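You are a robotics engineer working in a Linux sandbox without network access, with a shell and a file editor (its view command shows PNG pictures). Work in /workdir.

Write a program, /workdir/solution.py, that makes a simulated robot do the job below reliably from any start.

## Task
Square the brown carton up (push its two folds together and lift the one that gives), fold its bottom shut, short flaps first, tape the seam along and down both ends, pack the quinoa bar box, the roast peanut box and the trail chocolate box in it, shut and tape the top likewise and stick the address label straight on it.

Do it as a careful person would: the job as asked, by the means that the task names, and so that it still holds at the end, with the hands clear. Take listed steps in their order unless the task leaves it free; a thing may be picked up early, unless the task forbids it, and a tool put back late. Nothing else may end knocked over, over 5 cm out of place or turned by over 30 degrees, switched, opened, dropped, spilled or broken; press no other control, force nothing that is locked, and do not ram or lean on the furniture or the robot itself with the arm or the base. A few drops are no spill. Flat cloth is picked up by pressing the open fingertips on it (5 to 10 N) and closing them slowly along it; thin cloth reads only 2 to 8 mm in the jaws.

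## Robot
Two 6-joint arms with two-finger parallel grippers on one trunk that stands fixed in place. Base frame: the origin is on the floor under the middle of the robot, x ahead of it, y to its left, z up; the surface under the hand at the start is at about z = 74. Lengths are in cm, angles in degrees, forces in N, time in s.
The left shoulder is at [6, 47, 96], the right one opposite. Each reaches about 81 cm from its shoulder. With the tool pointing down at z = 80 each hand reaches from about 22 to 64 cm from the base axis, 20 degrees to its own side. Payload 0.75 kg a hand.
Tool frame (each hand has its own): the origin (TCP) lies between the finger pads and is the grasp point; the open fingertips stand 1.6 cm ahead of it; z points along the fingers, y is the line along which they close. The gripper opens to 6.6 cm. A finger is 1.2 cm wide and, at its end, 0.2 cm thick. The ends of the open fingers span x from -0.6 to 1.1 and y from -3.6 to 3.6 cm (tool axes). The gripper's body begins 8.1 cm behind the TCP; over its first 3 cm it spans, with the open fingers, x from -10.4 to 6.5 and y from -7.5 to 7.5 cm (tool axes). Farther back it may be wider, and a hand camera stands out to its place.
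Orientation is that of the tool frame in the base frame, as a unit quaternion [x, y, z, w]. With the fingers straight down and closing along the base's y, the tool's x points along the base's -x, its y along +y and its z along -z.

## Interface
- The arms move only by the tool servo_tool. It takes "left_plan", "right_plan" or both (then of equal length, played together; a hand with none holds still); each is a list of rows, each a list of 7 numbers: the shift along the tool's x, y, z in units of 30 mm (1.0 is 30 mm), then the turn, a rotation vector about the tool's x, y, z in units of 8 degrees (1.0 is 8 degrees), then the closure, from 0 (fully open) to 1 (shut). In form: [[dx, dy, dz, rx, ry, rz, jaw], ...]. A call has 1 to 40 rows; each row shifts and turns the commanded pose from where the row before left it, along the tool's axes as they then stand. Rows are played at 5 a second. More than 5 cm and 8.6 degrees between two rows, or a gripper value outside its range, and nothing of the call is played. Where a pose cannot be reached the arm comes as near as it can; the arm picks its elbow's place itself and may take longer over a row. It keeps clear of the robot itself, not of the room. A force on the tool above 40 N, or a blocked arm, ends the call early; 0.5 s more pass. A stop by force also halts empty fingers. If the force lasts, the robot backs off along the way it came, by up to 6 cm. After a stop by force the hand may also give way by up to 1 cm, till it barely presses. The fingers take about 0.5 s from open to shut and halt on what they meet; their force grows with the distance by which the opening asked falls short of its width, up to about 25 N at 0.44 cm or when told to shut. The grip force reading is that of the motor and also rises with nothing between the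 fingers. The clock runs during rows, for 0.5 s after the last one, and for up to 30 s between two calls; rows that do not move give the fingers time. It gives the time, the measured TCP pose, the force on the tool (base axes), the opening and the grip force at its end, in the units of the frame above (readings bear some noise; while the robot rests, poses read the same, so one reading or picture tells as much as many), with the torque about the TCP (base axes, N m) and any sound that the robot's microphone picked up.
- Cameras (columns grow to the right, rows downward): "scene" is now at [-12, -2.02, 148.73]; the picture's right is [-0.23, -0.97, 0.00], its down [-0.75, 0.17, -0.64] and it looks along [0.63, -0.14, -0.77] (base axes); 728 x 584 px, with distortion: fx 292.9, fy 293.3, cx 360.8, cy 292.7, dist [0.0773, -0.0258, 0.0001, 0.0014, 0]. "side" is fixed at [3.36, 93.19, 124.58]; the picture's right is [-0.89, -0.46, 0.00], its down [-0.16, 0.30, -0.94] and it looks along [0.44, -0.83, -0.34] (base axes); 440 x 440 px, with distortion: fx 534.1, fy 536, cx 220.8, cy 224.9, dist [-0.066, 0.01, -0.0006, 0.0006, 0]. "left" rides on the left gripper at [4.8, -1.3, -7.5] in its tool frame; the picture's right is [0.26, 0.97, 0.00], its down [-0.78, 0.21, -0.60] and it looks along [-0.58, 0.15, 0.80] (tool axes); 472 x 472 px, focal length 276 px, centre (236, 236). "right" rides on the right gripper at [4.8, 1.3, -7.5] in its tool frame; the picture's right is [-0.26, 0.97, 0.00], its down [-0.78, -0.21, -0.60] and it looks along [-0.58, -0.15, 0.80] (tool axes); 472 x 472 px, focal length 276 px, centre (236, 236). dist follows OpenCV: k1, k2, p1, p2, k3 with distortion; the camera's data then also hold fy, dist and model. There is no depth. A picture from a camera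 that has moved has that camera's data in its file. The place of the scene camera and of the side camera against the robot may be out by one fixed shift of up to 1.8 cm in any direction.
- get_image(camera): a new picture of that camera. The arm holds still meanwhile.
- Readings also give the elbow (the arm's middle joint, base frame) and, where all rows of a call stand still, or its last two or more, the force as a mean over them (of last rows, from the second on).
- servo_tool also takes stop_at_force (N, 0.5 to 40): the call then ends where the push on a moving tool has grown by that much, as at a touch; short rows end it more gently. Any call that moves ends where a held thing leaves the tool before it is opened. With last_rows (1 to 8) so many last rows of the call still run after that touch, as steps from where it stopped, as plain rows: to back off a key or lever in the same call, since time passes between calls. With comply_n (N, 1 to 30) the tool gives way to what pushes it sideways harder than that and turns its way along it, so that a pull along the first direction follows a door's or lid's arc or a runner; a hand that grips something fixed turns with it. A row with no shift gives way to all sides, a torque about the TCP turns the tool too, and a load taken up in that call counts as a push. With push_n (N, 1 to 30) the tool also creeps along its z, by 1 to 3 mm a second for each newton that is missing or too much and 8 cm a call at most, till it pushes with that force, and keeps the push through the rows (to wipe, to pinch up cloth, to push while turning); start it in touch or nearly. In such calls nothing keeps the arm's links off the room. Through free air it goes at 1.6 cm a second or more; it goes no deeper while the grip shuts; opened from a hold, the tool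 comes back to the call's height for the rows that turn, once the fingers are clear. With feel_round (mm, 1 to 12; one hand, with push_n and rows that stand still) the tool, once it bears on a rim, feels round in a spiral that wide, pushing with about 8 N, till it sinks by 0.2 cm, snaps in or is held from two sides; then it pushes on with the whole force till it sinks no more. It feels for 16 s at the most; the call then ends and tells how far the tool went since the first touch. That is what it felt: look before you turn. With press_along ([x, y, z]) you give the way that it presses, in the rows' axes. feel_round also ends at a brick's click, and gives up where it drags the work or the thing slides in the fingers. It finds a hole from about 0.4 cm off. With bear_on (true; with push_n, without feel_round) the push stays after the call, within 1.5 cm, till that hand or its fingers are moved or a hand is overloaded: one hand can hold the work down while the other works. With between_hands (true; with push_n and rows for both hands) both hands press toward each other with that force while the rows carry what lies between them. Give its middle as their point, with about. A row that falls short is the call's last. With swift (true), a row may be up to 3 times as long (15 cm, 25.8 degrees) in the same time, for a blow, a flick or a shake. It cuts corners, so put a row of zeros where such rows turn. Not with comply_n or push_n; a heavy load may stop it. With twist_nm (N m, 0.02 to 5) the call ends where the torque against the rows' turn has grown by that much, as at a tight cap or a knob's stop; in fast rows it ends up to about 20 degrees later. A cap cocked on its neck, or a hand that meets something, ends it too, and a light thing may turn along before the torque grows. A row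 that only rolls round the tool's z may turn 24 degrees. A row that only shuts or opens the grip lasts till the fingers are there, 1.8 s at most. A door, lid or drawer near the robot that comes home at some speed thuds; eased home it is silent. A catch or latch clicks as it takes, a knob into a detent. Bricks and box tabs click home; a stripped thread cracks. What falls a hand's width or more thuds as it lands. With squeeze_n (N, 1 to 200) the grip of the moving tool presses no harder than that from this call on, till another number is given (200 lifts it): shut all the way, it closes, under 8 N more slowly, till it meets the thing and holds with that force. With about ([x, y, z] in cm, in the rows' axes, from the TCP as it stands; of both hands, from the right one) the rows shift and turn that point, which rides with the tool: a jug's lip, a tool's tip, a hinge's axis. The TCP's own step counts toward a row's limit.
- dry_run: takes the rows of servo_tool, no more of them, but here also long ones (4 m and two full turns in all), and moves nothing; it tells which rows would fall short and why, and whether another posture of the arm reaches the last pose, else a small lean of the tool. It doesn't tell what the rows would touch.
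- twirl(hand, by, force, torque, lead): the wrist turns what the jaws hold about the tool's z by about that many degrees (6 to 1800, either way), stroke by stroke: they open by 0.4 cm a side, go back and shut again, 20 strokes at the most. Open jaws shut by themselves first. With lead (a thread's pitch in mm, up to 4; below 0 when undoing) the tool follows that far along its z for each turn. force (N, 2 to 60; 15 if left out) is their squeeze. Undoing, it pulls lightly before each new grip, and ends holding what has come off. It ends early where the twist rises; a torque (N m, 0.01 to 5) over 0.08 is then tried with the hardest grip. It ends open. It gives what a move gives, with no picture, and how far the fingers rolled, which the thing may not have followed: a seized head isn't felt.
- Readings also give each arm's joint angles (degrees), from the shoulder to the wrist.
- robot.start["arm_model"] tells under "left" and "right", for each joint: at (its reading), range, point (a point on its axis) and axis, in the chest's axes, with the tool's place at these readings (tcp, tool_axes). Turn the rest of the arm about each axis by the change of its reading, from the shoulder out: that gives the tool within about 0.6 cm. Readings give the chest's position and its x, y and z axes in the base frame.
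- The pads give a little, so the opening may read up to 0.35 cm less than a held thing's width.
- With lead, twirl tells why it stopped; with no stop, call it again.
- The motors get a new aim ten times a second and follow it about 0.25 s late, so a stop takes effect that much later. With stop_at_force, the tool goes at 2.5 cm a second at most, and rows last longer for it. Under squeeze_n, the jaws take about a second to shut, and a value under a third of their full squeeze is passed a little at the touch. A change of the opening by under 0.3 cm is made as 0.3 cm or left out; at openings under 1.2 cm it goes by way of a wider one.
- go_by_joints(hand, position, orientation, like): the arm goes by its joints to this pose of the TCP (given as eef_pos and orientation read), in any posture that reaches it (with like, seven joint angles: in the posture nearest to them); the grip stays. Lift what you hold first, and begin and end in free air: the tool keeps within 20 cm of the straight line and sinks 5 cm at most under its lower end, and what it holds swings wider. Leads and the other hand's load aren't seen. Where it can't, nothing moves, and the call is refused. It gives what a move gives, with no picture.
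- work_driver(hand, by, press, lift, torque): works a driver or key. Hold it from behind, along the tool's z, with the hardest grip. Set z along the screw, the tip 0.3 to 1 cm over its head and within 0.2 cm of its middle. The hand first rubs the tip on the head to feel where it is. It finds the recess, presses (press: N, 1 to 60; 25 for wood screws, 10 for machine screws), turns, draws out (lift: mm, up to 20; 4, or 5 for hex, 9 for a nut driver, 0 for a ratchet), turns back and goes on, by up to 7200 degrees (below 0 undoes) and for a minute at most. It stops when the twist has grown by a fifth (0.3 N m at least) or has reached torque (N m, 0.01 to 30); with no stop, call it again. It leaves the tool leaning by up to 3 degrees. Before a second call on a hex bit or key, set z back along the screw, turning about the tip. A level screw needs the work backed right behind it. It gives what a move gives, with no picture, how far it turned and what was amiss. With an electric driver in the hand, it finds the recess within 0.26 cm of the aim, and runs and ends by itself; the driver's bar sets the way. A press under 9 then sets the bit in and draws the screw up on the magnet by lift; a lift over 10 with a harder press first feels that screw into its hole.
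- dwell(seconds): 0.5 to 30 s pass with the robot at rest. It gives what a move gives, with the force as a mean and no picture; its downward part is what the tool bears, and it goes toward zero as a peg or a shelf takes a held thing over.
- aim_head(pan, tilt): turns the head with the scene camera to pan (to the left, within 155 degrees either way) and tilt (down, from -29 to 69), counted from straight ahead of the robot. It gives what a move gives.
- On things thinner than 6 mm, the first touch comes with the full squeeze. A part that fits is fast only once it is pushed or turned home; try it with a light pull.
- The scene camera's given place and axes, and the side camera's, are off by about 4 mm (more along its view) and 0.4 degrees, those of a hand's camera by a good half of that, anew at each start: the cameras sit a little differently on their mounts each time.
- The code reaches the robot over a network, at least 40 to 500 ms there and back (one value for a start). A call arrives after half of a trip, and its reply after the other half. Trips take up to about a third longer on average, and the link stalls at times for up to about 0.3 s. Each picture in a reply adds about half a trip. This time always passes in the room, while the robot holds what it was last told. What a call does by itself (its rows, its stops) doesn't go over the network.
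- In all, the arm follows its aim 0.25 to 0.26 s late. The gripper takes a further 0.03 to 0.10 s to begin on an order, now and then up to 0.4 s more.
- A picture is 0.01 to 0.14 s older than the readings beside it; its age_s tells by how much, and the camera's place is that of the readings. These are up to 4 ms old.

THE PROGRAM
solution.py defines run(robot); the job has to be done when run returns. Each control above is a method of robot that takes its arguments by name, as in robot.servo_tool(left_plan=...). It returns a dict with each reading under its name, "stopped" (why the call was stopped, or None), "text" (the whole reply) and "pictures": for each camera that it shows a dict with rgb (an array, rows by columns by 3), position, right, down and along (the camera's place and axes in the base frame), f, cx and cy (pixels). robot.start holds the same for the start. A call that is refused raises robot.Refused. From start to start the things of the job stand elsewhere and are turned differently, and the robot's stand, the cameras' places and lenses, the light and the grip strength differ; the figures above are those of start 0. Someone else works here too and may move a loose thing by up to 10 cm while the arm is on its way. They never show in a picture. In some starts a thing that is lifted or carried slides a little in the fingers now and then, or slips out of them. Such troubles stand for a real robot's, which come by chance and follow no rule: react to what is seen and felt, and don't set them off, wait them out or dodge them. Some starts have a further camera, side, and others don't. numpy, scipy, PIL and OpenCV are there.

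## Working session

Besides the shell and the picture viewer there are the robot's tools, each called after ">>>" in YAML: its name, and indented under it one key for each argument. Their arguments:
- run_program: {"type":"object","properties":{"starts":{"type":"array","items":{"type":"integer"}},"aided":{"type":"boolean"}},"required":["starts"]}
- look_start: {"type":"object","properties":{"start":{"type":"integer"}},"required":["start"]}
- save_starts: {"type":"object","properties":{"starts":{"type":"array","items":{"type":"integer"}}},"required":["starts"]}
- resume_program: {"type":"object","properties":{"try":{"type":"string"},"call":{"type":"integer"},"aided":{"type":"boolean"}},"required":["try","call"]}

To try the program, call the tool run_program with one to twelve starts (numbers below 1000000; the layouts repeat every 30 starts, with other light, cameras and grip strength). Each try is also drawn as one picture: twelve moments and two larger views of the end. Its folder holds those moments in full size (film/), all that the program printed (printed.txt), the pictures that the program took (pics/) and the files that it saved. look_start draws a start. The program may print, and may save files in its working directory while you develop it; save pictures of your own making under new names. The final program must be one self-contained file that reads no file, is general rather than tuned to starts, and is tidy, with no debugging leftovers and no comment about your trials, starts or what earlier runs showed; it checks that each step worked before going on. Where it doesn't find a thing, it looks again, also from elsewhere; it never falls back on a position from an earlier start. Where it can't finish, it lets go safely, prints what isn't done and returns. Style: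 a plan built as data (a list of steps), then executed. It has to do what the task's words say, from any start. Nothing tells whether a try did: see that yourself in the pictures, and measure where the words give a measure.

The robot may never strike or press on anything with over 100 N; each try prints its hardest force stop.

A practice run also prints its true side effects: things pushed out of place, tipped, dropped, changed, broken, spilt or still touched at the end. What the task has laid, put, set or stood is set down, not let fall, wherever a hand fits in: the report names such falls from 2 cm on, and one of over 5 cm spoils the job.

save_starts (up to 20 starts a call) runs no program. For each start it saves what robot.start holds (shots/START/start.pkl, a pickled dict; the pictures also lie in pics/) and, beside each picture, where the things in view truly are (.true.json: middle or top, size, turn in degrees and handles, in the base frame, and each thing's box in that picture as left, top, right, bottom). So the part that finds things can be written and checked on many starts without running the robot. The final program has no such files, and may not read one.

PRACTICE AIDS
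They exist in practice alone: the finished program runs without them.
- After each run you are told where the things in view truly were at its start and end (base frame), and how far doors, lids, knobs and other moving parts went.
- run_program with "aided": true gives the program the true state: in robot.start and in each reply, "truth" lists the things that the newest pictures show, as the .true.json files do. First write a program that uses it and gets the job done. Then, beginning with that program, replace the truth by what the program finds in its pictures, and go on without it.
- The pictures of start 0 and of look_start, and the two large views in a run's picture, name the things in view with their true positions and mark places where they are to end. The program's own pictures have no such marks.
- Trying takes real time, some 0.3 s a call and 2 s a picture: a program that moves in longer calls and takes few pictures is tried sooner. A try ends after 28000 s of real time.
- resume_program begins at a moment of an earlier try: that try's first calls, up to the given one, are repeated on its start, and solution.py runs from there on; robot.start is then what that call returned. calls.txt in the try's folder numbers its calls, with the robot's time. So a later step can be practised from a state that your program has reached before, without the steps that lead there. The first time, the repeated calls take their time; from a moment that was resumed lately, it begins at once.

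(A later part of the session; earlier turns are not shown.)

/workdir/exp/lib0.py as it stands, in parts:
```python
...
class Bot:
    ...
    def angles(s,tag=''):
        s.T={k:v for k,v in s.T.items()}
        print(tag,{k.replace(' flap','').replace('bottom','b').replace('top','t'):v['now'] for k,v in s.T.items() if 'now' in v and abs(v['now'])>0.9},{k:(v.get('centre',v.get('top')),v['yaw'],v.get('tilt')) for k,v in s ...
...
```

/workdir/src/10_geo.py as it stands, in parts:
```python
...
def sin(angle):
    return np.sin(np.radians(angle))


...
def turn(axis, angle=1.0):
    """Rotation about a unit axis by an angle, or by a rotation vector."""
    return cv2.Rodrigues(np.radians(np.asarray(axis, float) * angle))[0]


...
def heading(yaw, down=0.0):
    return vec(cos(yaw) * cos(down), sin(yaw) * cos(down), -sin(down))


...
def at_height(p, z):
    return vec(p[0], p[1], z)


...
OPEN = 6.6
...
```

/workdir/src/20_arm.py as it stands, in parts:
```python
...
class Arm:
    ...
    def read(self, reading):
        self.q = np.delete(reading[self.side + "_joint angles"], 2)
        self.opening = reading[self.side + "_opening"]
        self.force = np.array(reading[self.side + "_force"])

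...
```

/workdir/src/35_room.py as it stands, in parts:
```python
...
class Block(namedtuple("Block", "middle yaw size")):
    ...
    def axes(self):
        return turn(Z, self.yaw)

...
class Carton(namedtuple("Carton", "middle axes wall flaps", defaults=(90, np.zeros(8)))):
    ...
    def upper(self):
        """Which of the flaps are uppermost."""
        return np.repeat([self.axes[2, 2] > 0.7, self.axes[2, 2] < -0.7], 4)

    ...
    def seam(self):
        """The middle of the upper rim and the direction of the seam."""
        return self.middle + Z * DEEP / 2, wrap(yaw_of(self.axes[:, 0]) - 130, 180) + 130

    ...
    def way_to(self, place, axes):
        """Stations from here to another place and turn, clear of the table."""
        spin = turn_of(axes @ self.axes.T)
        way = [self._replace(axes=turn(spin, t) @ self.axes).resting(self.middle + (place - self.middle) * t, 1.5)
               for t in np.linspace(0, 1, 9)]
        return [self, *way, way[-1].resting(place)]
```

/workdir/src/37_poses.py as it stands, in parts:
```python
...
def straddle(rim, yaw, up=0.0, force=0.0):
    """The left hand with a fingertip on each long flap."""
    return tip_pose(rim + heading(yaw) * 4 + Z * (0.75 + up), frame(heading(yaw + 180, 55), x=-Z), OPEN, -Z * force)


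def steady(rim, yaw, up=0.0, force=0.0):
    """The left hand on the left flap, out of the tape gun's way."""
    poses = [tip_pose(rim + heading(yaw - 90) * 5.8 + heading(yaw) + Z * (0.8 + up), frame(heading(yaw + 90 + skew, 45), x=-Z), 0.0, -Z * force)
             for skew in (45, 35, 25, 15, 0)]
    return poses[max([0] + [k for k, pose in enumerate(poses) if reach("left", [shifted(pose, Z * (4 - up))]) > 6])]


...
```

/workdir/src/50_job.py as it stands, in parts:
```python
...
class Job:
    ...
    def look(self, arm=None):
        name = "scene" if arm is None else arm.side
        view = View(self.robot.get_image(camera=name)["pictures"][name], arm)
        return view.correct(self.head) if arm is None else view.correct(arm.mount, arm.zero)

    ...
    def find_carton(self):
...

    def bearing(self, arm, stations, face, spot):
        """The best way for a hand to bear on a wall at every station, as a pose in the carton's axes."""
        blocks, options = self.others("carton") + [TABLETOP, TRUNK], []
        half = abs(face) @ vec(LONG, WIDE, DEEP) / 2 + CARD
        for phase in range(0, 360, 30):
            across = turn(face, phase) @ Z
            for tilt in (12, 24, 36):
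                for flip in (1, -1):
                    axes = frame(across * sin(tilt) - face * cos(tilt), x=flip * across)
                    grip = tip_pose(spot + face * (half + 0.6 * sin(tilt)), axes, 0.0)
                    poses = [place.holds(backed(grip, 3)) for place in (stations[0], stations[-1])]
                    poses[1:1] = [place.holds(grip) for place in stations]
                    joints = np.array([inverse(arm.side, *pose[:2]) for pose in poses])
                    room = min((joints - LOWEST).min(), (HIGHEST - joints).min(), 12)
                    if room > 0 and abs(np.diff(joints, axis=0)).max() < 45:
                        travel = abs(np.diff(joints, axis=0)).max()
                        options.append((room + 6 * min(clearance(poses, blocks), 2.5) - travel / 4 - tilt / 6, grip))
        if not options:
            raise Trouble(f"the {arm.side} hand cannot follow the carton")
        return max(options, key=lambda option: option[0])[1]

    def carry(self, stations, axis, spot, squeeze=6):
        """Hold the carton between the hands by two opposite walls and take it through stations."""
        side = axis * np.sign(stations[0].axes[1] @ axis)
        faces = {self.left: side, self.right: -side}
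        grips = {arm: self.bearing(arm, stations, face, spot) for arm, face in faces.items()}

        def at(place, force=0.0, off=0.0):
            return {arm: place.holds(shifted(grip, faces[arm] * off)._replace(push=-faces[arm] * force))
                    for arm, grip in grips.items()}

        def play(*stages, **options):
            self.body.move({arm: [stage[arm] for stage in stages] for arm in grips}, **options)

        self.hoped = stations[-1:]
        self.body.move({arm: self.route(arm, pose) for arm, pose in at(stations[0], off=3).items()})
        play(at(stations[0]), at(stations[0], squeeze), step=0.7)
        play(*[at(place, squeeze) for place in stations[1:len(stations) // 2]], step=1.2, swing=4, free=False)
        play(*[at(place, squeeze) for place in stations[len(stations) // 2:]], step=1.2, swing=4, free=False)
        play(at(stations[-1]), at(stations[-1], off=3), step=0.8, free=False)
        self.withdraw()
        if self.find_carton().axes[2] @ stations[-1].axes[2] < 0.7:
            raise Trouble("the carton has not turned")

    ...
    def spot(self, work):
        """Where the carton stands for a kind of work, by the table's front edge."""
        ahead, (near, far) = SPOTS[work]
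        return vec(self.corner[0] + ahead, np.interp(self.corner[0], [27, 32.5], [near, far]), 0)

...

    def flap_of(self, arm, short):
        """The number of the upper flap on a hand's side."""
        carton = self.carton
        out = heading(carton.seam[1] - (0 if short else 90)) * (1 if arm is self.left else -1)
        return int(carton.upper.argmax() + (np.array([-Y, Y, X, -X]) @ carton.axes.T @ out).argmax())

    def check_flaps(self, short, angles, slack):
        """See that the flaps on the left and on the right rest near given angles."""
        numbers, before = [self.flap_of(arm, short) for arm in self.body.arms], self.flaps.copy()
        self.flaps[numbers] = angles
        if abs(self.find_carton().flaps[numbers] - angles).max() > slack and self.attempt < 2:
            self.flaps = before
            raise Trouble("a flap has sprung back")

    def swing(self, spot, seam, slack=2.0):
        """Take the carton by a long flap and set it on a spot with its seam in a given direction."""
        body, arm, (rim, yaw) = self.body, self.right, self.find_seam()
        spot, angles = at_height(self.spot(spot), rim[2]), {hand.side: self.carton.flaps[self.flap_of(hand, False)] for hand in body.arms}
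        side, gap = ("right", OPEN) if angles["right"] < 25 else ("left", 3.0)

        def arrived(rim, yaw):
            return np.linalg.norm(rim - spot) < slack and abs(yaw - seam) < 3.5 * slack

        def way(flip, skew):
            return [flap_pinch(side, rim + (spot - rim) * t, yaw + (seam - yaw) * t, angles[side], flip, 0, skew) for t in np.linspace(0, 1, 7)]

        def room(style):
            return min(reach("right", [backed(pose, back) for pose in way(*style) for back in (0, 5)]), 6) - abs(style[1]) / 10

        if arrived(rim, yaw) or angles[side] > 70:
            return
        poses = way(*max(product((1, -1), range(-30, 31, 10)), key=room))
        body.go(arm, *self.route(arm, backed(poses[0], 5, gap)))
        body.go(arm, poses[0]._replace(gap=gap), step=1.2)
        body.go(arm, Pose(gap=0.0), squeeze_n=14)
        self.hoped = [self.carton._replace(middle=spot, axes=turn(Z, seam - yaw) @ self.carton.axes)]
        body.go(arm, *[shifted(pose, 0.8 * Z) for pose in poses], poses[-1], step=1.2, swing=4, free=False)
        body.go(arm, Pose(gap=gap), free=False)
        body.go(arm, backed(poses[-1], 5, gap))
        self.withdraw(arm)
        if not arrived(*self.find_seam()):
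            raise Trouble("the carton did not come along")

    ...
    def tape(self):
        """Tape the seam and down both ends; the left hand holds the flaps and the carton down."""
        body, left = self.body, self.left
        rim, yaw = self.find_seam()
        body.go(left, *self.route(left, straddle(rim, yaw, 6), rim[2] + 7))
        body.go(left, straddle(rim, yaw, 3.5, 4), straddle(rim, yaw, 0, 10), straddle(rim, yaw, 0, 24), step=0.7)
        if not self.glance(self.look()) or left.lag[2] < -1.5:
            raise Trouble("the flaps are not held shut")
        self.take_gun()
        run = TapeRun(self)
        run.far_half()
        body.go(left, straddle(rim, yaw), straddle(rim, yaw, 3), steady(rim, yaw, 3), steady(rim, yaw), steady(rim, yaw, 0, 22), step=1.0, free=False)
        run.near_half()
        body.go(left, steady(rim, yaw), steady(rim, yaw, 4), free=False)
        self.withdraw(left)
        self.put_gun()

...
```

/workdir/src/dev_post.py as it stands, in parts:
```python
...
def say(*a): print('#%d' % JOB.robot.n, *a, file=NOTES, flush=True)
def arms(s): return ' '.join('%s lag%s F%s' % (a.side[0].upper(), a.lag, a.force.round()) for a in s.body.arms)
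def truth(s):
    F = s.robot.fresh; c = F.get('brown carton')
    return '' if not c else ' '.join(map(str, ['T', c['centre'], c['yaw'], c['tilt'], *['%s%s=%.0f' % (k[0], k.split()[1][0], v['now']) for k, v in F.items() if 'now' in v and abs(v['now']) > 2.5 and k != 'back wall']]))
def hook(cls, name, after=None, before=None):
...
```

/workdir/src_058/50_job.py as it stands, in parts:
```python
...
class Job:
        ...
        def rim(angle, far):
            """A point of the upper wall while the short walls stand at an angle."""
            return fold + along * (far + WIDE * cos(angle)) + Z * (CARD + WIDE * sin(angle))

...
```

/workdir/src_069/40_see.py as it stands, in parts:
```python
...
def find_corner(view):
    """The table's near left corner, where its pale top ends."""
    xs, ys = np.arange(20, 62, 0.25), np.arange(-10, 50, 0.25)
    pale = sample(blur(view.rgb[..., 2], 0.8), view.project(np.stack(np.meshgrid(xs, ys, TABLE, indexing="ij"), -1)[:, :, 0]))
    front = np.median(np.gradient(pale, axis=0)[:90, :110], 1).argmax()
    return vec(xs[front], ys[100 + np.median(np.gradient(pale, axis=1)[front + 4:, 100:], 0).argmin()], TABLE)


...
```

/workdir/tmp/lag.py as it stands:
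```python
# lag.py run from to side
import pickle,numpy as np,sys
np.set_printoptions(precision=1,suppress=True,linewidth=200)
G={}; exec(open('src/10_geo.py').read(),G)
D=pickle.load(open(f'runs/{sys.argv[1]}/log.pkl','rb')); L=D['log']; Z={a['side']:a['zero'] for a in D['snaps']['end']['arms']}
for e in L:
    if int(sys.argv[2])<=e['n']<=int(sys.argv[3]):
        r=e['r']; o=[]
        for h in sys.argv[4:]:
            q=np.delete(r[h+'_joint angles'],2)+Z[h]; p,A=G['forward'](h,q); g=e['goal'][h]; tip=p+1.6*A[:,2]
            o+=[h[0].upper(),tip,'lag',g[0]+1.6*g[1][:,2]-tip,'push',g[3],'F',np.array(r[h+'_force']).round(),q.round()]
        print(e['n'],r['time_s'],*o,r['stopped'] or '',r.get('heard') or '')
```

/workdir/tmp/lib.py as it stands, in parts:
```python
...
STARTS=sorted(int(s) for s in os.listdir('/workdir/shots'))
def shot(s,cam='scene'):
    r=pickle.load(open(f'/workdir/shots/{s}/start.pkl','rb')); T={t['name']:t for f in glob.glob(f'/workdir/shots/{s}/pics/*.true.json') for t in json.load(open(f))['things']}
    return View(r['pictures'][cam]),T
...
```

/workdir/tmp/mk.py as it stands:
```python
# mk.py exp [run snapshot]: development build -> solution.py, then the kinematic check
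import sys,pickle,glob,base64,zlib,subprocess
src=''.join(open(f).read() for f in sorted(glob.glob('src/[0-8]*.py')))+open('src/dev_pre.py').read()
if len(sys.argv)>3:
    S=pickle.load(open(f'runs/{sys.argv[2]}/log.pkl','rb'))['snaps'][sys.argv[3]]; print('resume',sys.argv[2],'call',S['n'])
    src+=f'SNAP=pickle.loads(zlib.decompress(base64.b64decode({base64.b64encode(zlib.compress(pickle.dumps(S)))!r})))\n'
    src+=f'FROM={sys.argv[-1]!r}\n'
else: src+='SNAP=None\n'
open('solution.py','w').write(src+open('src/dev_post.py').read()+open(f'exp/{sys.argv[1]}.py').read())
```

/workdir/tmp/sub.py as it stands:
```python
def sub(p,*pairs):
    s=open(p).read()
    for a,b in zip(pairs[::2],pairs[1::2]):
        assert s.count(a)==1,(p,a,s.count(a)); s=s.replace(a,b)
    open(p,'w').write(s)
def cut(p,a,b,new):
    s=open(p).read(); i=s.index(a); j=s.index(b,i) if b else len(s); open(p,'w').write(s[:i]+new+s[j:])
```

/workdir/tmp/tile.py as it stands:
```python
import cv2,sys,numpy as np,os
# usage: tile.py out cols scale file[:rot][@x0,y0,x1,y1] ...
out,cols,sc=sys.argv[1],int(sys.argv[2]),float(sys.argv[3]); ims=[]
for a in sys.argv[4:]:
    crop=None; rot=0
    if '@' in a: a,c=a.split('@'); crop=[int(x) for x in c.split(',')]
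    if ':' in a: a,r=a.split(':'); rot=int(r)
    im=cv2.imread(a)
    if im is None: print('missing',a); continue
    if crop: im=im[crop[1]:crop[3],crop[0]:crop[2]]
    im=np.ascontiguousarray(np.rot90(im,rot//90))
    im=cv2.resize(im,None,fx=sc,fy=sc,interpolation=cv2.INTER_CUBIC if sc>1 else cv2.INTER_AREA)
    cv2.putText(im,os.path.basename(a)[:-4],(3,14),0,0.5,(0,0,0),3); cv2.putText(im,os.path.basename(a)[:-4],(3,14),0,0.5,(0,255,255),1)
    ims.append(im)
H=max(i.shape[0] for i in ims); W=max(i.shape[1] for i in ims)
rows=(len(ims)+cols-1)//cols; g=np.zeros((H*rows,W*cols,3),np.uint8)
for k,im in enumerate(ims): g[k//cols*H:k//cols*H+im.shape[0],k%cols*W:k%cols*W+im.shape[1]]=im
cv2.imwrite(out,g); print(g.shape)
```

```bash
cd /workdir && grep -v "roller\|gauge" runs/071_start0/notes.txt | cut -c1-230 | sed -n 14,60p; cat tmp/fake.py; cat tmp/lib.py
```

```text
#314 taped [1 1]
#315 -- 11 turn the carton over
#316 carton [ 37.5 -14.2  86.5] yaw -44 wall 90 q 0.50 [90. 90. 90. 90.] T [31.6, -19.7, 86.6] -44.0 90
#323 carton [36.1 -8.9 85.4] yaw 82 wall 90 q 0.47 [] T [34.5, -16.5, 85.4] -98.0 92
#331 carton [35.8 -2.2 79.4] yaw 173 wall 92 q 0.48 [ 5.  2. -3.  4.] T [34.1, -9.7, 79.2] 173.0 90
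#331 -- 12 spread the top flaps
#332 carton [35.8 -2.2 79.4] yaw 173 wall 92 q 0.44 [-48.   2.  -3.   4.] T [34.1, -9.7, 79.2] 173.0 90
#337   hold L lag[0.2 0.2 0.2] F[ 2. -6. -2.] R lag[ 0.2 -0.2 -0.1] F[1. 3. 4.] T [33.9, -9.5, 79.2] 173.0 90 ft=-70 bt=-14 rw=92 fb=90 rb=90 bb=90 lw=92
#343 carton [35.9 -2.2 79.4] yaw 172 wall 91 q 0.51 [-38.   0.  -2.   5.] T [34.1, -9.7, 79.2] 173.0 90
#343 -- 13 pack the quinoa bar box
#344 carton [35.9 -2.2 79.4] yaw 172 wall 91 q 0.51 [-38.   0.  -3.   5.] T [34.1, -9.7, 79.2] 173.0 90
#350 TROUBLE the move was stopped: stopped in row 4 (left hand): the held thing left the tool; the commanded pose is now the measured one [('pack', 'grip, box = self.take_box(name, (12,)), self.things[name]'), ('take_box', 'self.b
#357 carton [35.9 -2.2 79.4] yaw 172 wall 91 q 0.51 [-38.   0.  -3.   5.] T [34.1, -9.7, 79.2] 173.0 90
#370 -- 14 pack the roast peanut box
#371 carton [35.8 -2.2 79.4] yaw 172 wall 91 q 0.51 [-38.   0.  -2.   4.] T [34.0, -9.7, 79.2] 173.0 90
#384 -- 15 pack the trail chocolate box
#385 carton [35.8 -2.2 79.4] yaw 172 wall 91 q 0.50 [-38.   0.  -2.   4.] T [34.0, -9.6, 79.2] 173.0 90
#398 -- 16 raise the top flaps
#399 carton [35.8 -2.2 79.4] yaw 172 wall 91 q 0.46 [-38.   0.  -2.   4.] T [34.0, -9.6, 79.2] 173.0 90
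#404   hold L lag[-0.  -0.   0.1] F[ 2. -1.  6.] R lag[-0.2  0.  -0.2] F[-3. -4.  0.] T [33.7, -9.4, 79.2] 171.0 90 ft=20 bt=-6 rw=92 lw=92 fb=90 lb=90 rb=90
#410 carton [35.6 -2.  79.4] yaw 171 wall 92 q 0.43 [-20.  -0.  -2.   4.] T [33.7, -9.4, 79.2] 171.0 90
#410 -- 17 fold the top's short flaps
#411 carton [35.7 -2.  79.4] yaw 171 wall 92 q 0.45 [ 2. -0. -3.  6.] T [33.7, -9.4, 79.2] 171.0 90
#419 carton [ 37.5 -11.4  79.4] yaw 94 wall 90 q 0.42 [  5.  92. -10.   1.] T [29.1, -11.9, 79.2] 95.0 90
#420 carton [ 37.5 -11.5  79.4] yaw 94 wall 90 q 0.41 [4. 1. 0. 1.] T [29.1, -11.9, 79.2] 95.0 90
#434   hold L lag[-0.  -0.1  0.2] F[ 1.  0. -2.] R lag[-0.2  0.1  0.1] F[-0.  1.  3.] T [29.1, -11.7, 79.2] 95.0 90 lt=107 lw=92 rw=92 lb=90 bb=90 fb=90 rb=90
#449   hold L lag[-0.3 -0.1 -0. ] F[-2.  1.  6.] R lag[-0.1  0.   0.2] F[-0.  0. -3.] T [29.0, -11.8, 79.2] 96.0 90 rt=106 lw=92 lt=64 rw=92 rb=90 lb=90 bb=90 fb=90
#461   hold L lag[-0.9 -0.4 -0.4] F[-3.  5.  8.] R lag[-0.5  0.5 -0.4] F[-2. -6. 10.] T [29.1, -11.6, 79.2] 95.0 90 lt=146 rt=143 lw=92 rw=92 lb=90 rb=90 bt=-3 ft=5 bb=90 fb=90
#465 carton [ 37.6 -11.4  79.4] yaw 94 wall 91 q 0.45 [ 0.  2. 82. 90.] T [29.1, -11.5, 79.2] 95.0 90
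#465 -- 18 turn it for taping the top
#466 carton [ 37.6 -11.4  79.4] yaw 94 wall 91 q 0.47 [ 0.  2. 82. 90.] T [29.1, -11.5, 79.2] 95.0 90
#474 carton [ 37.4 -14.3  79.4] yaw 135 wall 92 q 0.53 [ 2. -3. 32. 90.] T [31.5, -19.5, 79.2] 135.0 90
#474 -- 19 fold the top's long flaps
#475 carton [ 37.4 -14.3  79.4] yaw 135 wall 92 q 0.52 [ 3. -4. 32. 90.] T [31.5, -19.5, 79.2] 135.0 90
#498   hold L lag[-0.1  0.  -0.1] F[ 2. -3. 12.] R lag[0.3 0.2 0.3] F[-4. -4.  2.] T [31.6, -20.1, 79.2] 139.0 90 bt=90 ft=90 rt=90 lt=90 fb=90 bb=90 rb=90 rw=92 lb=90 lw=92
#502 carton [ 37.6 -14.3  79.4] yaw 138 wall 92 q 0.69 [ 53.  53. -28.  92.] T [32.0, -19.7, 79.2] 139.0 90
#502 -- 20 tape the top
#503 carton [ 37.6 -14.3  79.4] yaw 138 wall 92 q 0.69 [ 53.  53. -28.  92.] T [32.0, -19.7, 79.2] 139.0 90
#504 carton [ 37.6 -14.3  79.4] yaw 138 wall 92 q 0.70 [ 53.  53. -28.  92.] T [32.0, -19.7, 79.2] 139.0 90
#507 carton [ 37.4 -14.3  79.4] yaw 139 wall 92 q 0.49 [90. 90. 90. 90.] T [32.0, -19.7, 79.2] 139.0 90 rt=90 ft=90 bt=90 rw=92 rb=90 lt=90 fb=90 bb=90 lb=90 lw=92
#519 carton [ 37.4 -14.3  79.4] yaw 139 wall 92 q 0.48 [90. 90. 90. 90.] T [32.0, -19.7, 79.2] 139.0 90 rt=90 ft=90 bt=90 rw=92 rb=90 lt=90 fb=90 bb=90 lb=90
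#531 carton [ 37.4 -14.4  79.4] yaw 139 wall 92 q 0.44 [90. 90. 90. 90.] T [32.0, -19.7, 79.2] 139.0 90 rt=90 ft=90 bt=90 rw=92 rb=90 lt=90 fb=90 bb=90 lb=90
#544 carton [ 37.5 -14.4  79.4] yaw 139 wall 92 q 0.50 [90. 90. 90. 90.] T [32.0, -19.7, 79.2] 139.0 90 bt=90 rt=90 ft=90 lt=90 bb=90 rw=92 rb=90 lw=92 fb=90
#580 carton [ 37.5 -14.3  79.4] yaw 139 wall 92 q 0.53 [90. 90. 90. 90.] T [32.0, -19.7, 79.2] 139.0 90
#581 taped [1 1 1 1 1 1 1 1 1 1 1 1 1 1]
#583 taped [1 1]
#584 -- 21 stick the address label on
# kinematic stand-in: fake.py [start]
import sys,pickle,numpy as np,os,io,contextlib,json,glob
from scipy.spatial.transform import Rotation as Rot
G={'FAKE':True}; src=''.join(open(f).read() for f in sorted(glob.glob('src/[0-8]*.py')))+open('src/dev_pre.py').read()+'SNAP=None\n'+open('src/dev_post.py').read()+open('exp/all.py').read(); os.makedirs('/tmp/fk'+sys.argv[1],exist_ok=True); os.chdir('/tmp/fk'+sys.argv[1]); exec(src,G)
class F:
    class Refused(Exception): pass
    def __init__(s,r):
        s.start=dict(r); s.r=dict(r); s.c={}; s.d={}
        for i,h in enumerate(('left','right')):
            q=np.delete(r[h+'_joint angles'],2); s.d[h]=G['SNAP']['arms'][i]['drift'] if G['SNAP'] else np.zeros(6); s.c[h]=G['SNAP']['arms'][i]['aim'] if G['SNAP'] else G['forward'](h,q-G['sag'](q))
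    def servo_tool(s,**k):
        for h in('left','right'):
            for row in k.get(h+'_plan',[]):
                p,R=s.c[h]; row=np.array(row)
                if not k.get('swift') and(np.linalg.norm(row[:3])*3>5 or np.linalg.norm(row[3:6])*8>8.6): print('!! long row',row)
                s.c[h]=p+R@row[:3]*3,R@Rot.from_rotvec(np.radians(row[3:6]*8)).as_matrix(); q=G['inverse'](h,*s.c[h]); q=q+G['sag'](q)
                old=np.delete(s.r[h+'_joint angles'],2); q=np.clip(old,q-G['FRICTION'],q+G['FRICTION'])
                if abs(q-old).max()>30: print('!! jump',h,old.round(),q.round())
                s.r[h+'_joint angles']=list(np.insert(q,2,0)); s.r[h+'_opening']=6.6*(1-row[6])
        s.r['stopped']=None
        if k.get('squeeze_n')==12: s.r['left_opening']=4.8
        if k.get('squeeze_n')==200: s.r['right_opening']=2.2
        s.r['heard']='rip, snap' if np.random.rand()<float(os.environ.get('RIP',1)) else ''
        return dict(s.r)
    def get_image(s,camera): return dict(pictures={camera:dict(rgb=np.zeros((8,8,3),np.uint8),f=1,cx=1,cy=1,position=[0,0,0],right=[1,0,0],down=[0,1,0],along=[0,0,1])})
    def dwell(s,**k): return dict(s.r)
    aim_head=dwell
if G['SNAP']: r=dict(G['SNAP']['reading'],text='')
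else:
    s=sys.argv[1]; r=pickle.load(open(f'/workdir/shots/{s}/start.pkl','rb')); r['text']=''; r['truth']=[t for f in glob.glob(f'/workdir/shots/{s}/pics/*.true.json') for t in json.load(open(f))['things']]
if not G['SNAP'] and not any('gun' in t['name'] for t in r['truth']): r['truth'].append(dict(name='red tape gun',centre=[57,-66,76.9],yaw=0,size=[30.7,12.5,5.8],handles=[[48,-68,76.9]]))
if not G['SNAP'] and not any('brown carton'==t['name'] for t in r['truth']): r['truth']+=[dict(name='brown carton',centre=[48,-26,74.2],yaw=-88,tilt=0)]
T={t['name']:t for t in r['truth']}; G['T']=T; G['OFF']=np.array(eval(os.environ.get('OFF','0,0,0')))
exec("""
def _blk(t): return Block(vec(*t['centre']), t['yaw'], vec(*t['size']))
CORNER = vec(32.5 if T['quinoa bar box']['centre'][0] > 38 else 27, 35.5 if T['roast peanut box']['centre'][1] > 7 else 25.5, TABLE)
W = {k: _blk(T[k]) for k in BOXES}; c = T['brown carton']; a = heading(c['yaw']); W['c'] = Carton(c['centre'] + 7.5 * a, np.column_stack([a, Z, np.cross(a, Z)]), 2); N = [0]
solve_errors = lambda v: (np.zeros((3, 12)), 999, 999); find_corner = lambda v: CORNER; within = lambda *a: np.ones((8, 8), bool)
fit_box = lambda v, n, r: W[n]; fit_gun = lambda *a: _blk(T['red tape gun']); cover = lambda *a: 99; printed_on = lambda *a: True
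fit_label = lambda *a: None if JOB.left.gap == 0 else Block(vec(*T['address label']['centre']), T['address label']['yaw'] + 90, LABEL)
fit_held_gun = lambda v, m, A: (m, A, 9); taped = lambda v, s, a: np.ones(len(s), bool)
def fit_carton(v, gs, *a):
    who = [f.name for f in traceback.extract_stack()]; g = W['c']
    if 'draw_flat' in who:
        N[0] += 1
        if N[0] > 1: a = heading(-94); g = Carton(JOB.flat_spot() + 18.5 * a, np.column_stack([a, Z, np.cross(a, Z)]), 2)
    elif 'square_up' in who: w = 25 if g.wall < 9 else 88; g = g._replace(wall=w, middle=g.middle + g.axes[:, 0] * 7.5 * (cos(w) - cos(g.wall)))
    elif not gs[-1].lying: g = gs[-1]
    if 'fold_long' in who and 'check_flaps' in who: g = g._replace(middle=g.middle + OFF)
    W['c'] = g = g.resting(g.middle); return g, .5
hook(Job, 'slide_box', lambda r, s, n, goal: W.__setitem__(n, W[n]._replace(middle=goal)))
def moved(r, s, pose): n = min(BOXES, key=lambda n: np.linalg.norm(W[n].middle - LAST[0].p)); W[n] = Block(at_height(pose.p, W[n].middle[2]), -90, W[n].size)
LAST = [0]; hook(Job, 'take_box', lambda r, *a: LAST.__setitem__(0, r)); hook(Job, 'set_down', moved)
Arm.lag = property(lambda s: np.zeros(3)); Arm.stiffen = lambda *a: 0; WARN = {}
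def row(a, pose):
    pts = hand_points(pose); J = JOB
    for k, b in [('table', TABLETOP), ('platform', TRUNK)] + [(k, J.things[k]) for k in ('feeder',) if k in J.things] + [('board', Block(CORNER + vec(52, -62, 15), 0, vec(20, 46, 30)))]:
        d = b.distance(pts).min()
        if d < (-0.1 if k == 'table' else 1.0) and d < WARN.get((J.robot.step, a.side, k), 9): WARN[J.robot.step, a.side, k] = round(float(d), 1)
hook(Arm, 'row', None, row)
""",G)
o=io.StringIO()
with contextlib.redirect_stdout(o): G['run'](F(r))
print(o.getvalue()[:600].strip(),G['WARN'] or '')
if 'TROUBLE' in o.getvalue(): print(next(l for l in open('notes.txt') if 'TROUBLE' in l))
import pickle,glob,sys,os,numpy as np,cv2
np.set_printoptions(precision=1,suppress=True,linewidth=200)
exec(''.join(open(f).read() for f in sorted(glob.glob('/workdir/src/[0-8]*.py'))))
def load(run): return pickle.load(open(f'/workdir/runs/{run}/log.pkl','rb'))
def view(run,v):
    w=View.__new__(View); w.rgb=cv2.imread(f'/workdir/runs/{run}/'+v['name'])[:,:,::-1].copy(); w.arm=None
    w.matrix,w.dist,w.origin,w.axes=v['matrix'],v['dist'],v['origin'],v['axes']; w.meta=v; return w
def named(run,name): return view(run,next(v for v in load(run)['views'] if v['name'].startswith(name)))
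import json
STARTS=sorted(int(s) for s in os.listdir('/workdir/shots'))
def shot(s,cam='scene'):
    r=pickle.load(open(f'/workdir/shots/{s}/start.pkl','rb')); T={t['name']:t for f in glob.glob(f'/workdir/shots/{s}/pics/*.true.json') for t in json.load(open(f))['things']}
    return View(r['pictures'][cam]),T
def blk(t): return Block(vec(*t['centre']),t['yaw'],vec(*t['size']))
def sheet(ims,cols,out='/workdir/tmp/t.png'):
    ims=list(ims); ims+=[0*ims[0]]*(-len(ims)%cols); cv2.imwrite(out,np.vstack([np.hstack(ims[k:k+cols]) for k in range(0,len(ims),cols)])[:,:,::-1])
def crop(w,p,hw,hh,s,pts=(),text=''):
    c=w.project(p).round(); M=np.array([[s,0,-(c[0]-hw)*s],[0,s,-(c[1]-hh)*s]],float); im=cv2.warpAffine(w.rgb,M,(int(2*hw*s),int(2*hh*s)),flags=cv2.INTER_CUBIC)
    for q in (w.project(pts) if len(pts) else ()): cv2.circle(im,tuple((M@np.r_[q,1]).round().astype(int).tolist()),1,(0,255,255),-1)
    cv2.putText(im,str(text),(2,12),0,0.45,(0,0,0),3); cv2.putText(im,str(text),(2,12),0,0.45,(255,255,0),1); return im
```

```bash
cd /workdir && python3 tmp/lag.py 064_start0 238 246 right | cut -c1-200; ls runs/064_start0/film runs/064_start0/pics | head -30; python3 tmp/lag.py 071_start0 346 352 left | cut -c1-200; python3 - <<'E'
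exec(open('tmp/lib.py').read())
for s in STARTS:
    w,T=shot(s); g=T.get('red tape gun'); 
    print(s, g and (g['centre'],g['yaw']), find_corner(w)[:2], [(k,np.round(t['centre'][:2])) for k,t in T.items() if t['centre'][1]<-35 and 20<t['centre'][0]<80 and t['centre'][1]>-90 and 'gun' not in k and 'carton' not in k])
E
```

```text
238 537.5 R [ 44.8 -71.1  80.2] lag [-0.   0.2 -0.1] push [0. 0. 0.] F [0. 0. 0.] [-39.  21. 124.  90.  16.  67.]  
240 539.8 R [ 49.  -72.   74.7] lag [-0.   0.1 -0.1] push [0. 0. 0.] F [-2.  2.  2.] [-37.  34. 114. 105.  15.  55.]  
241 541.1 R [ 49.2 -72.1  74.8] lag [-0.2  0.1 -0.1] push [0. 0. 0.] F [-2.  1.  1.] [-36.  35. 114. 107.  15.  53.]  
242 547.1 R [ 48.9 -77.7 106. ] lag [ 0.2 -0.1  0.2] push [0. 0. 0.] F [ 2. -1. -7.] [-42.  -0. 114.  95.  15.  64.]  
244 553.5 R [ 48.9 -77.7 106.1] lag [ 0.2 -0.1  0.1] push [0. 0. 0.] F [ 1. -1. -6.] [-42.  -0. 114.  95.  15.  64.]  
245 556.9 R [ 48.9 -77.7 106.1] lag [ 0.2 -0.1  0.1] push [0. 0. 0.] F [ 1. -1. -6.] [-42.  -0. 114.  95.  15.  64.]  
246 563.4 R [ 59.9 -43.8 111.6] lag [-4.4 12.5 -2.3] push [0. 0. 0.] F [1. 1. 1.] [-13.   7.  93.  68.  49. -13.] stopped in row 27 (right hand): the held thing left the tool; the commanded pose is no
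runs/064_start0/film:
00_232s.png
01_245s.png
02_265s.png
03_288s.png
04_313s.png
05_331s.png
06_375s.png
07_416s.png
08_449s.png
09_483s.png
10_504s.png
11_563s.png

runs/064_start0/pics:
136_scene.json
136_scene.png
137_scene.json
137_scene.png
140_scene.json
140_scene.png
142_scene.json
142_scene.png
144_scene.json
144_scene.png
150_scene.json
150_scene.png
151_scene.json
151_scene.png
154_scene.json
346 945.8 L [42.7 18.6 81.8] lag [-0.2 -0.1  0.3] push [0. 0. 0.] F [-0. -0.  2.] [ 33.  27.  97.  13.  50. -64.]  
348 949.0 L [42.5 17.1 76.3] lag [-0.   0.1 -0. ] push [0. 0. 0.] F [-3.  2.  2.] [ 35.  35.  97.  15.  42. -66.]  
349 950.9 L [42.5 17.1 76.3] lag [0. 0. 0.] push [0. 0. 0.] F [-2.  2.  0.] [ 35.  35.  97.  15.  42. -66.]  
350 953.3 L [42.1 18.4 80. ] lag [ 0.4 -0.3  0.1] push [0. 0. 0.] F [ 0. -1. -1.] [ 34.  29.  98.  13.  48. -65.] stopped in row 4 (left hand): the held thing left the tool; the commanded pose is now 
352 954.4 L [42.1 18.4 80. ] lag [0. 0. 0.] push [0. 0. 0.] F [ 1. -1. -0.] [ 34.  29.  98.  13.  48. -65.]  Traceback (most recent call last):
  File "<stdin>", line 4, in <module>
KeyError: 'centre'
```

View /workdir/runs/064_start0/film.png

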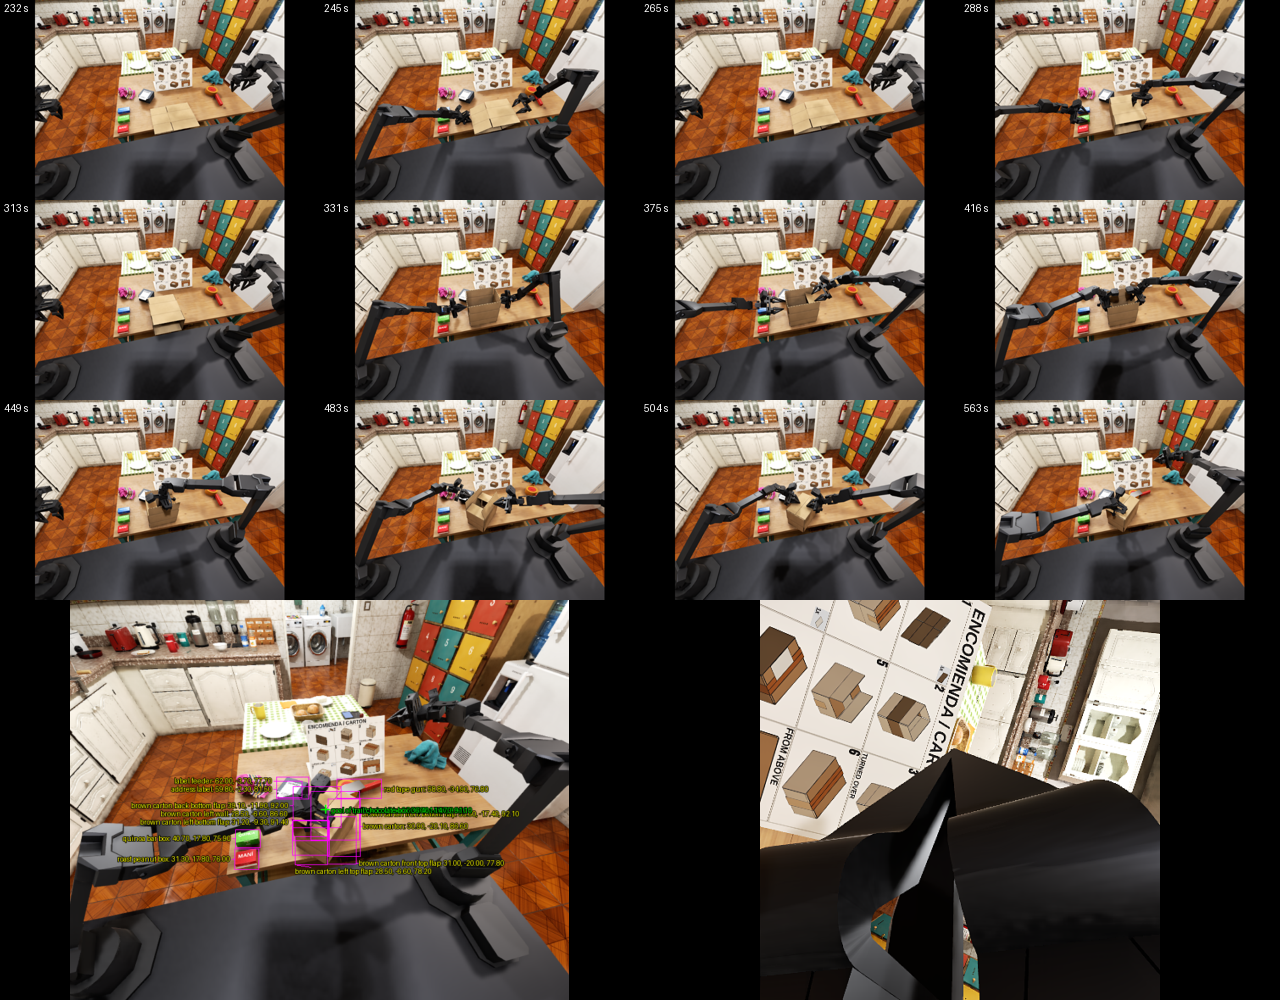

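```bash
cd /workdir && cp -r src src_073 && sed -n 276,296p src/50_job.py; python3 - <<'E'
exec(open('tmp/lib.py').read())
for s in STARTS:
    w,T=shot(s); g=T.get('red tape gun'); 
    print(s, g and (g['centre'],g['yaw']), find_corner(w)[:2], [(k,np.round(t['centre'][:2])) for k,t in T.items() if 'centre' in t and t['centre'][1]<-35 and 20<t['centre'][0]<80 and t['centre'][1]>-90 and 'gun' not in k and 'carton' not in k])
E
```

```text
        spin = turn(Z, wrap(yaw - 90 - yaw_of(grip.axes[:, 0])))
        middle = at_height(rim + heading(yaw) * along + heading(yaw + 90) * 1.3, TABLE + floor + box.size[2] / 2)
        down = Pose(middle + spin @ (grip.p - box.middle), spin @ grip.axes, 0.0)
        over = shifted(down, Z * (rim[2] + 5 - down.p[2]))
        body.go(arm, *self.route(arm, over, self.ceiling() + 1))
        body.go(arm, shifted(down, 3 * Z), step=1.2)
        body.go(arm, shifted(down, 0.2 * Z), step=0.6, free=False)
        del self.things[name], self.put_back[arm]
        body.go(arm, Pose(gap=box.size[1] + 0.6), Pose(), free=False)
        body.go(arm, shifted(down, 3 * Z, arm.gap), over._replace(gap=arm.gap), step=1.5, free=False)
        view = self.look(arm)
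        self.withdraw(arm)
        if cover(view, np.cumsum(tinted(view.rgb, BOXES[name][1]), 1), Block(middle, yaw + 90, box.size).corners()) < 8:
            raise Trouble(f"the {name} is not in the carton")

    # ------------------------------------------------------------ squaring the carton

    def flat_spot(self):
        return vec(self.corner[0] + 8, min(self.corner[1] - 30.5, -0.5), TABLE)

    def draw_flat(self):
0 None [26.5 24.8] []
1 ([58.7, -69.9, 76.9], 14.0) [31.8 25.2] []
2 None [33.8 34. ] []
3 ([51.3, -49.6, 76.9], 15.0) [33.8 36.5] []
4 None [34.  35.2] []
5 ([56.2, -69.1, 76.9], -6.0) [28.  26.2] []
6 None [27.5 25.8] []
7 None [32. 36.] []
8 None [31.8 35.2] []
9 ([49.2, -62.9, 76.9], 3.0) [28.8 26. ] []
10 None [31.8 34. ] []
11 ([55.4, -56.6, 76.9], 6.0) [32.2 37. ] []
30 ([52.6, -70.8, 76.9], -12.0) [28.2 24.2] [('leaflet', array([ 80., -36.]))]
31 None [33.2 24.5] []
32 None [33.  37.2] []
33 ([51.3, -49.6, 76.9], 15.0) [32.2 34.8] []
34 None [33.2 34.5] []
35 None [27.8 25. ] []
36 ([53.6, -67.4, 76.9], 11.0) [27.8 24. ] []
37 None [32.5 36.2] []
38 None [31.5 37. ] []
39 ([49.2, -62.9, 76.9], 3.0) [28.5 25.8] []
40 None [32.2 35.8] []
41 None [34.2 36. ] []
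60 None [26.2 25.5] []
61 None [33.8 24.5] []
62 None [32.5 36. ] []
63 None [31.8 36.5] []
64 None [31.5 36.5] []
65 None [28. 27.] []
66 None [26.8 26.5] []
67 None [32. 37.] []
```

```bash
cd /workdir && cat > tmp/e.py <<'E'
exec(open('tmp/sub.py').read())
J='src/50_job.py'
sub(J,'''        numbers, before = [self.flap_of(arm, short) for arm in self.body.arms], self.flaps.copy()
        self.flaps[numbers] = angles
        if abs(self.find_carton().flaps[numbers] - angles).max() > slack and self.attempt < 2:
''','''        numbers, before = self.upper_flaps(short), self.flaps.copy()
        self.flaps[numbers] = angles
        seen = self.find_carton().flaps[numbers]
        if ((abs(seen - angles) > slack) & (abs(seen - before[numbers]) < abs(angles - before[numbers]))).any() and self.attempt < 2:
''',
'"""See that the flaps on the left and on the right rest near given angles."""','"""See that the flaps on the left and on the right have not stopped short of given angles."""',
'''    def flap_of(self, arm, short):
        """The number of the upper flap on a hand's side."""
        carton = self.carton
        out = heading(carton.seam[1] - (0 if short else 90)) * (1 if arm is self.left else -1)
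        return int(carton.upper.argmax() + (np.array([-Y, Y, X, -X]) @ carton.axes.T @ out).argmax())
''','''    def upper_flaps(self, short):
        """The numbers of two upper flaps, left and right."""
        carton = self.carton
        leftward = np.array([-Y, Y, X, -X]) @ carton.axes.T @ heading(carton.seam[1] - (0 if short else 90))
        return carton.upper.argmax() + np.array([leftward.argmax(), leftward.argmin()])
''',
'''        spot, angles = at_height(self.spot(spot), rim[2]), {hand.side: self.carton.flaps[self.flap_of(hand, False)] for hand in body.arms}
        side, gap = ("right", OPEN) if angles["right"] < 25 else ("left", 3.0)
''','''        spot, (left, right) = at_height(self.spot(spot), rim[2]), self.flaps[self.upper_flaps(False)]
        side, angle, gap = ("right", right, OPEN) if right < 25 else ("left", left, 3.0)
''',
'angles[side], flip, 0, skew)','angle, flip, 0, skew)',
'if arrived(rim, yaw) or angles[side] > 70:','if arrived(rim, yaw) or self.carton.flaps[self.upper_flaps(False)].min() > 70:',
'straddle(rim, yaw, 0, 24)','straddle(rim, yaw, 0, 19)',
'steady(rim, yaw, 0, 22)','steady(rim, yaw, 0, 19)',
'def bearing(self, arm, stations, face, spot):','def bearing(self, arm, stations, face, spot, gap):',
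'0.6 * sin(tilt)), axes, 0.0)','0.6 * sin(tilt)), axes, gap)',
'def carry(self, stations, axis, spot, squeeze=6):','def carry(self, stations, axis, spot, squeeze=6, gap=0.0):',
'self.bearing(arm, stations, face, spot) for','self.bearing(arm, stations, face, spot, gap) for',
)
E
python3 tmp/e.py && cat > exp/su.py <<'E'
PICS = 2
def dev(job):
    sq, gap = map(float, FROM.split(','))
    hook(Body, 'move', lambda *a: (job.look(None, 'm'), say(job.left.tip, job.right.tip, arms(job), truth(job)), print(truth(job))))
    job.find_carton()
    job.carry(job.carton.way_to(job.spot("standing"), turn(Z, -90)), X, 3.3 * Z, sq, gap)
    print(job.carton.middle, job.carton.seam[1], job.carton.wall, job.spot('standing'))
E
python3 tmp/mk.py su 073_start3 6 4.5,6.6
```

```text
resume 073_start3 call 110
```

>>> resume_program:
  try: "073_start3"
  call: 110
  aided: true

```text
start 3: the program ran to its end; ended at 318 s after 15 calls; force stops 0; side effects: none; picture: runs/074_start3/film.png
truly, at the start (base frame, cm): brown carton middle [51.4, -16.3, 74.2], turned -88.0 degrees; quinoa bar box middle [41.2, 2.2, 75.9], turned -38.0 degrees; brown carton inside top [46.9, -16.4, 81.8], turned -88.0 degrees; roast peanut box middle [41.7, 12.8, 76.0], turned -13.0 degrees; trail chocolate box middle [53.0, 5.4, 75.5], turned -83.0 degrees; address label middle [62.7, 4.5, 81.5], turned -84.0 degrees; brown carton back wall middle [51.9, -31.2, 75.1], turned to 178.0 degrees (shut 90.0, open 0.0); brown carton back bottom flap middle [43.0, -31.5, 75.1], turned to 0.0 degrees (shut 90.0, open 0.0); brown carton right bottom flap middle [43.5, -35.0, 74.4], turned to -0.0 degrees (shut 90.0, open 0.0); brown carton back top flap middle [60.7, -31.0,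 75.1], turned to 0.0 degrees (shut 90.0, open 0.0); red tape gun middle [51.3, -49.6, 76.9], turned 15.0 degrees; brown carton front bottom flap middle [42.5, -16.5, 74.2], turned to 0.0 degrees (shut 90.0, open 0.0); brown carton left wall middle [51.3, -12.8, 74.8], turned to 2.0 degrees (shut 90.0, open 0.0); brown carton left bottom flap middle [42.8, -13.0, 74.8], turned to 0.0 degrees (shut 90.0, open 0.0); brown carton front top flap middle [60.3, -16.0, 74.2], turned to 0.0 degrees (shut 90.0, open 0.0); brown carton left top flap middle [59.8, -12.5, 74.8], turned to 0.0 degrees (shut 90.0, open 0.0)
truly, at the end (base frame, cm): brown carton middle [42.2, -10.4, 74.2], turned -92.0 degrees; quinoa bar box middle [46.9, 27.9, 75.9], turned -90.0 degrees; brown carton inside top [37.8, -10.3, 81.8], turned -92.0 degrees; roast peanut box middle [37.5, 28.1, 76.0], turned -89.0 degrees; trail chocolate box middle [56.5, 28.2, 75.5], turned -89.0 degrees; address label middle [62.7, 4.5, 81.5], turned -84.0 degrees; red tape gun middle [51.6, -49.8, 76.9], turned 13.0 degrees; brown carton right bottom flap middle [33.3, -22.6, 81.7], turned to 1.4 degrees (shut 90.0, open 0.0)
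truly, parts that move: brown carton back wall turns from 90 (shut) to 0 (open) degrees: 178 at the start, 45 to 178 on the way, 101 at the end; brown carton back bottom flap turns from 90 (shut) to 0 (open) degrees: 0 at the start, 0 to 0 on the way, 0 at the end; brown carton right bottom flap turns from 90 (shut) to 0 (open) degrees: -0 at the start, -0 to 1.5 on the way, 1.4 at the end; brown carton back top flap turns from 90 (shut) to 0 (open) degrees: 0 at the start, 0 to 0 on the way, 0 at the end; brown carton front bottom flap turns from 90 (shut) to 0 (open) degrees: 0 at the start, 0 to 0.1 on the way, 0.1 at the end; brown carton left wall turns from 90 (shut) to 0 (open) degrees: 2 at the start, 2 to 135 on the way, 79 at the end; brown carton left bottom flap turns from 90 (shut) to 0 (open) degrees: 0 at the start, 0 to 0.3 on the way, 0.3 at the end; brown carton front top flap turns from 90 (shut) to 0 (open) degrees: 0 at the start, 0 to 0.8 on the way, 0.8 at the end
T [41.3, -12.6, 74.2] -87.0 0 lw=90 rw=90
T [41.3, -12.7, 74.2] -87.0 0 lw=90 rw=90
T [41.3, -11.5, 76.9] -87.0 14 lw=104 rw=104
T [42.3, -10.4, 74.2] -92.0 0 lw=94 rw=94
T [42.3, -10.4, 74.2] -92.0 0 lw=79 rw=79
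T [42.2, -10.4, 74.2] -92.0 0
#124  TROUBLE the carton has not turned
>> #125 Trouble('the carton has not turned') [] raise Trouble("the carton has not turned")
end at call 125
```

```bash
cd /workdir && cut -c1-220 runs/074_start3/notes.txt; ls runs/074_start3; python3 tmp/tile.py tmp/a.png 2 2.6 runs/074_start3/115sm.png@210,150,520,400 runs/074_start3/117sm.png@210,150,520,400 runs/074_start3/119sm.png@210,150,520,400 runs/074_start3/121sm.png@210,150,520,400
```

```text
#111 carton [ 41.3 -12.8  81.8] yaw -88 wall 90 q 0.46 [] T [41.3, -12.6, 74.2] -87.0 0
#113 [37.6  1.6 81.8] [ 38.9 -27.5  81.9] L lag[-0.1 -0.   0. ] F[-3.  2.  2.] R lag[-0.4  0.  -0. ] F[-2. -0.  1.] T [41.3, -12.6, 74.2] -87.0 0 lw=90 rw=90
#115 [37.5 -1.6 81.9] [ 38.3 -24.4  81.8] L lag[ 0.1  0.2 -0. ] F[-2.  5.  1.] R lag[ 0.1 -0.1  0.1] F[ 1. -4. -0.] T [41.3, -12.7, 74.2] -87.0 0 lw=90 rw=90
#117 [38.7 -0.9 90.7] [ 39.7 -23.   90.8] L lag[0.8 0.5 0.2] F[ 0.  0. -4.] R lag[ 0.3 -0.4 -0. ] F[-3. -1.  2.] T [41.3, -11.5, 76.9] -87.0 14 lw=104 rw=104
#119 [44.2  1.4 89.8] [ 45.1 -21.3  92.6] L lag[0.3 0.1 0. ] F[-6.  7.  2.] R lag[-0.6 -0.3 -2.8] F[-4. -3. 26.] T [42.3, -10.4, 74.2] -92.0 0 lw=94 rw=94
#121 [44.3  4.4 89.5] [ 45.2 -25.   92.5] L lag[0.2 0.  0.3] F[ 4. -2. -4.] R lag[-0.7  0.4 -2.7] F[-2. -3. 17.] T [42.3, -10.4, 74.2] -92.0 0 lw=79 rw=79
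#123 [ 29.9  44.1 102.6] [ 30.  -61.4 101.9] L lag[ 0.1 -0.1 -0.2] F[ 3. -0.  2.] R lag[ 0.  -0.6  0.5] F[ 3. -2.  2.] T [42.2, -10.4, 74.2] -92.0 0
#124 carton [ 42.2 -12.   81.7] yaw -93 wall 79 q 0.47 [] T [42.2, -10.4, 74.2] -92.0 0
#124 TROUBLE the carton has not turned [('<module>', 'got = runpy.run_path("solution.py")["run"](Robot())'), ('run', 'dev(job)'), ('dev', 'job.carry(job.carton.way_to(job.spot("standing"), turn(Z, -9')] L lag[ 0.1 -0.1 -
111s.png
113sm.png
115sm.png
117sm.png
119sm.png
121sm.png
123sm.png
124s.png
125strouble.png
calls.txt
film
film.png
log.pkl
notes.txt
pics
printed.txt
solution.py
(1300, 1612, 3)
```

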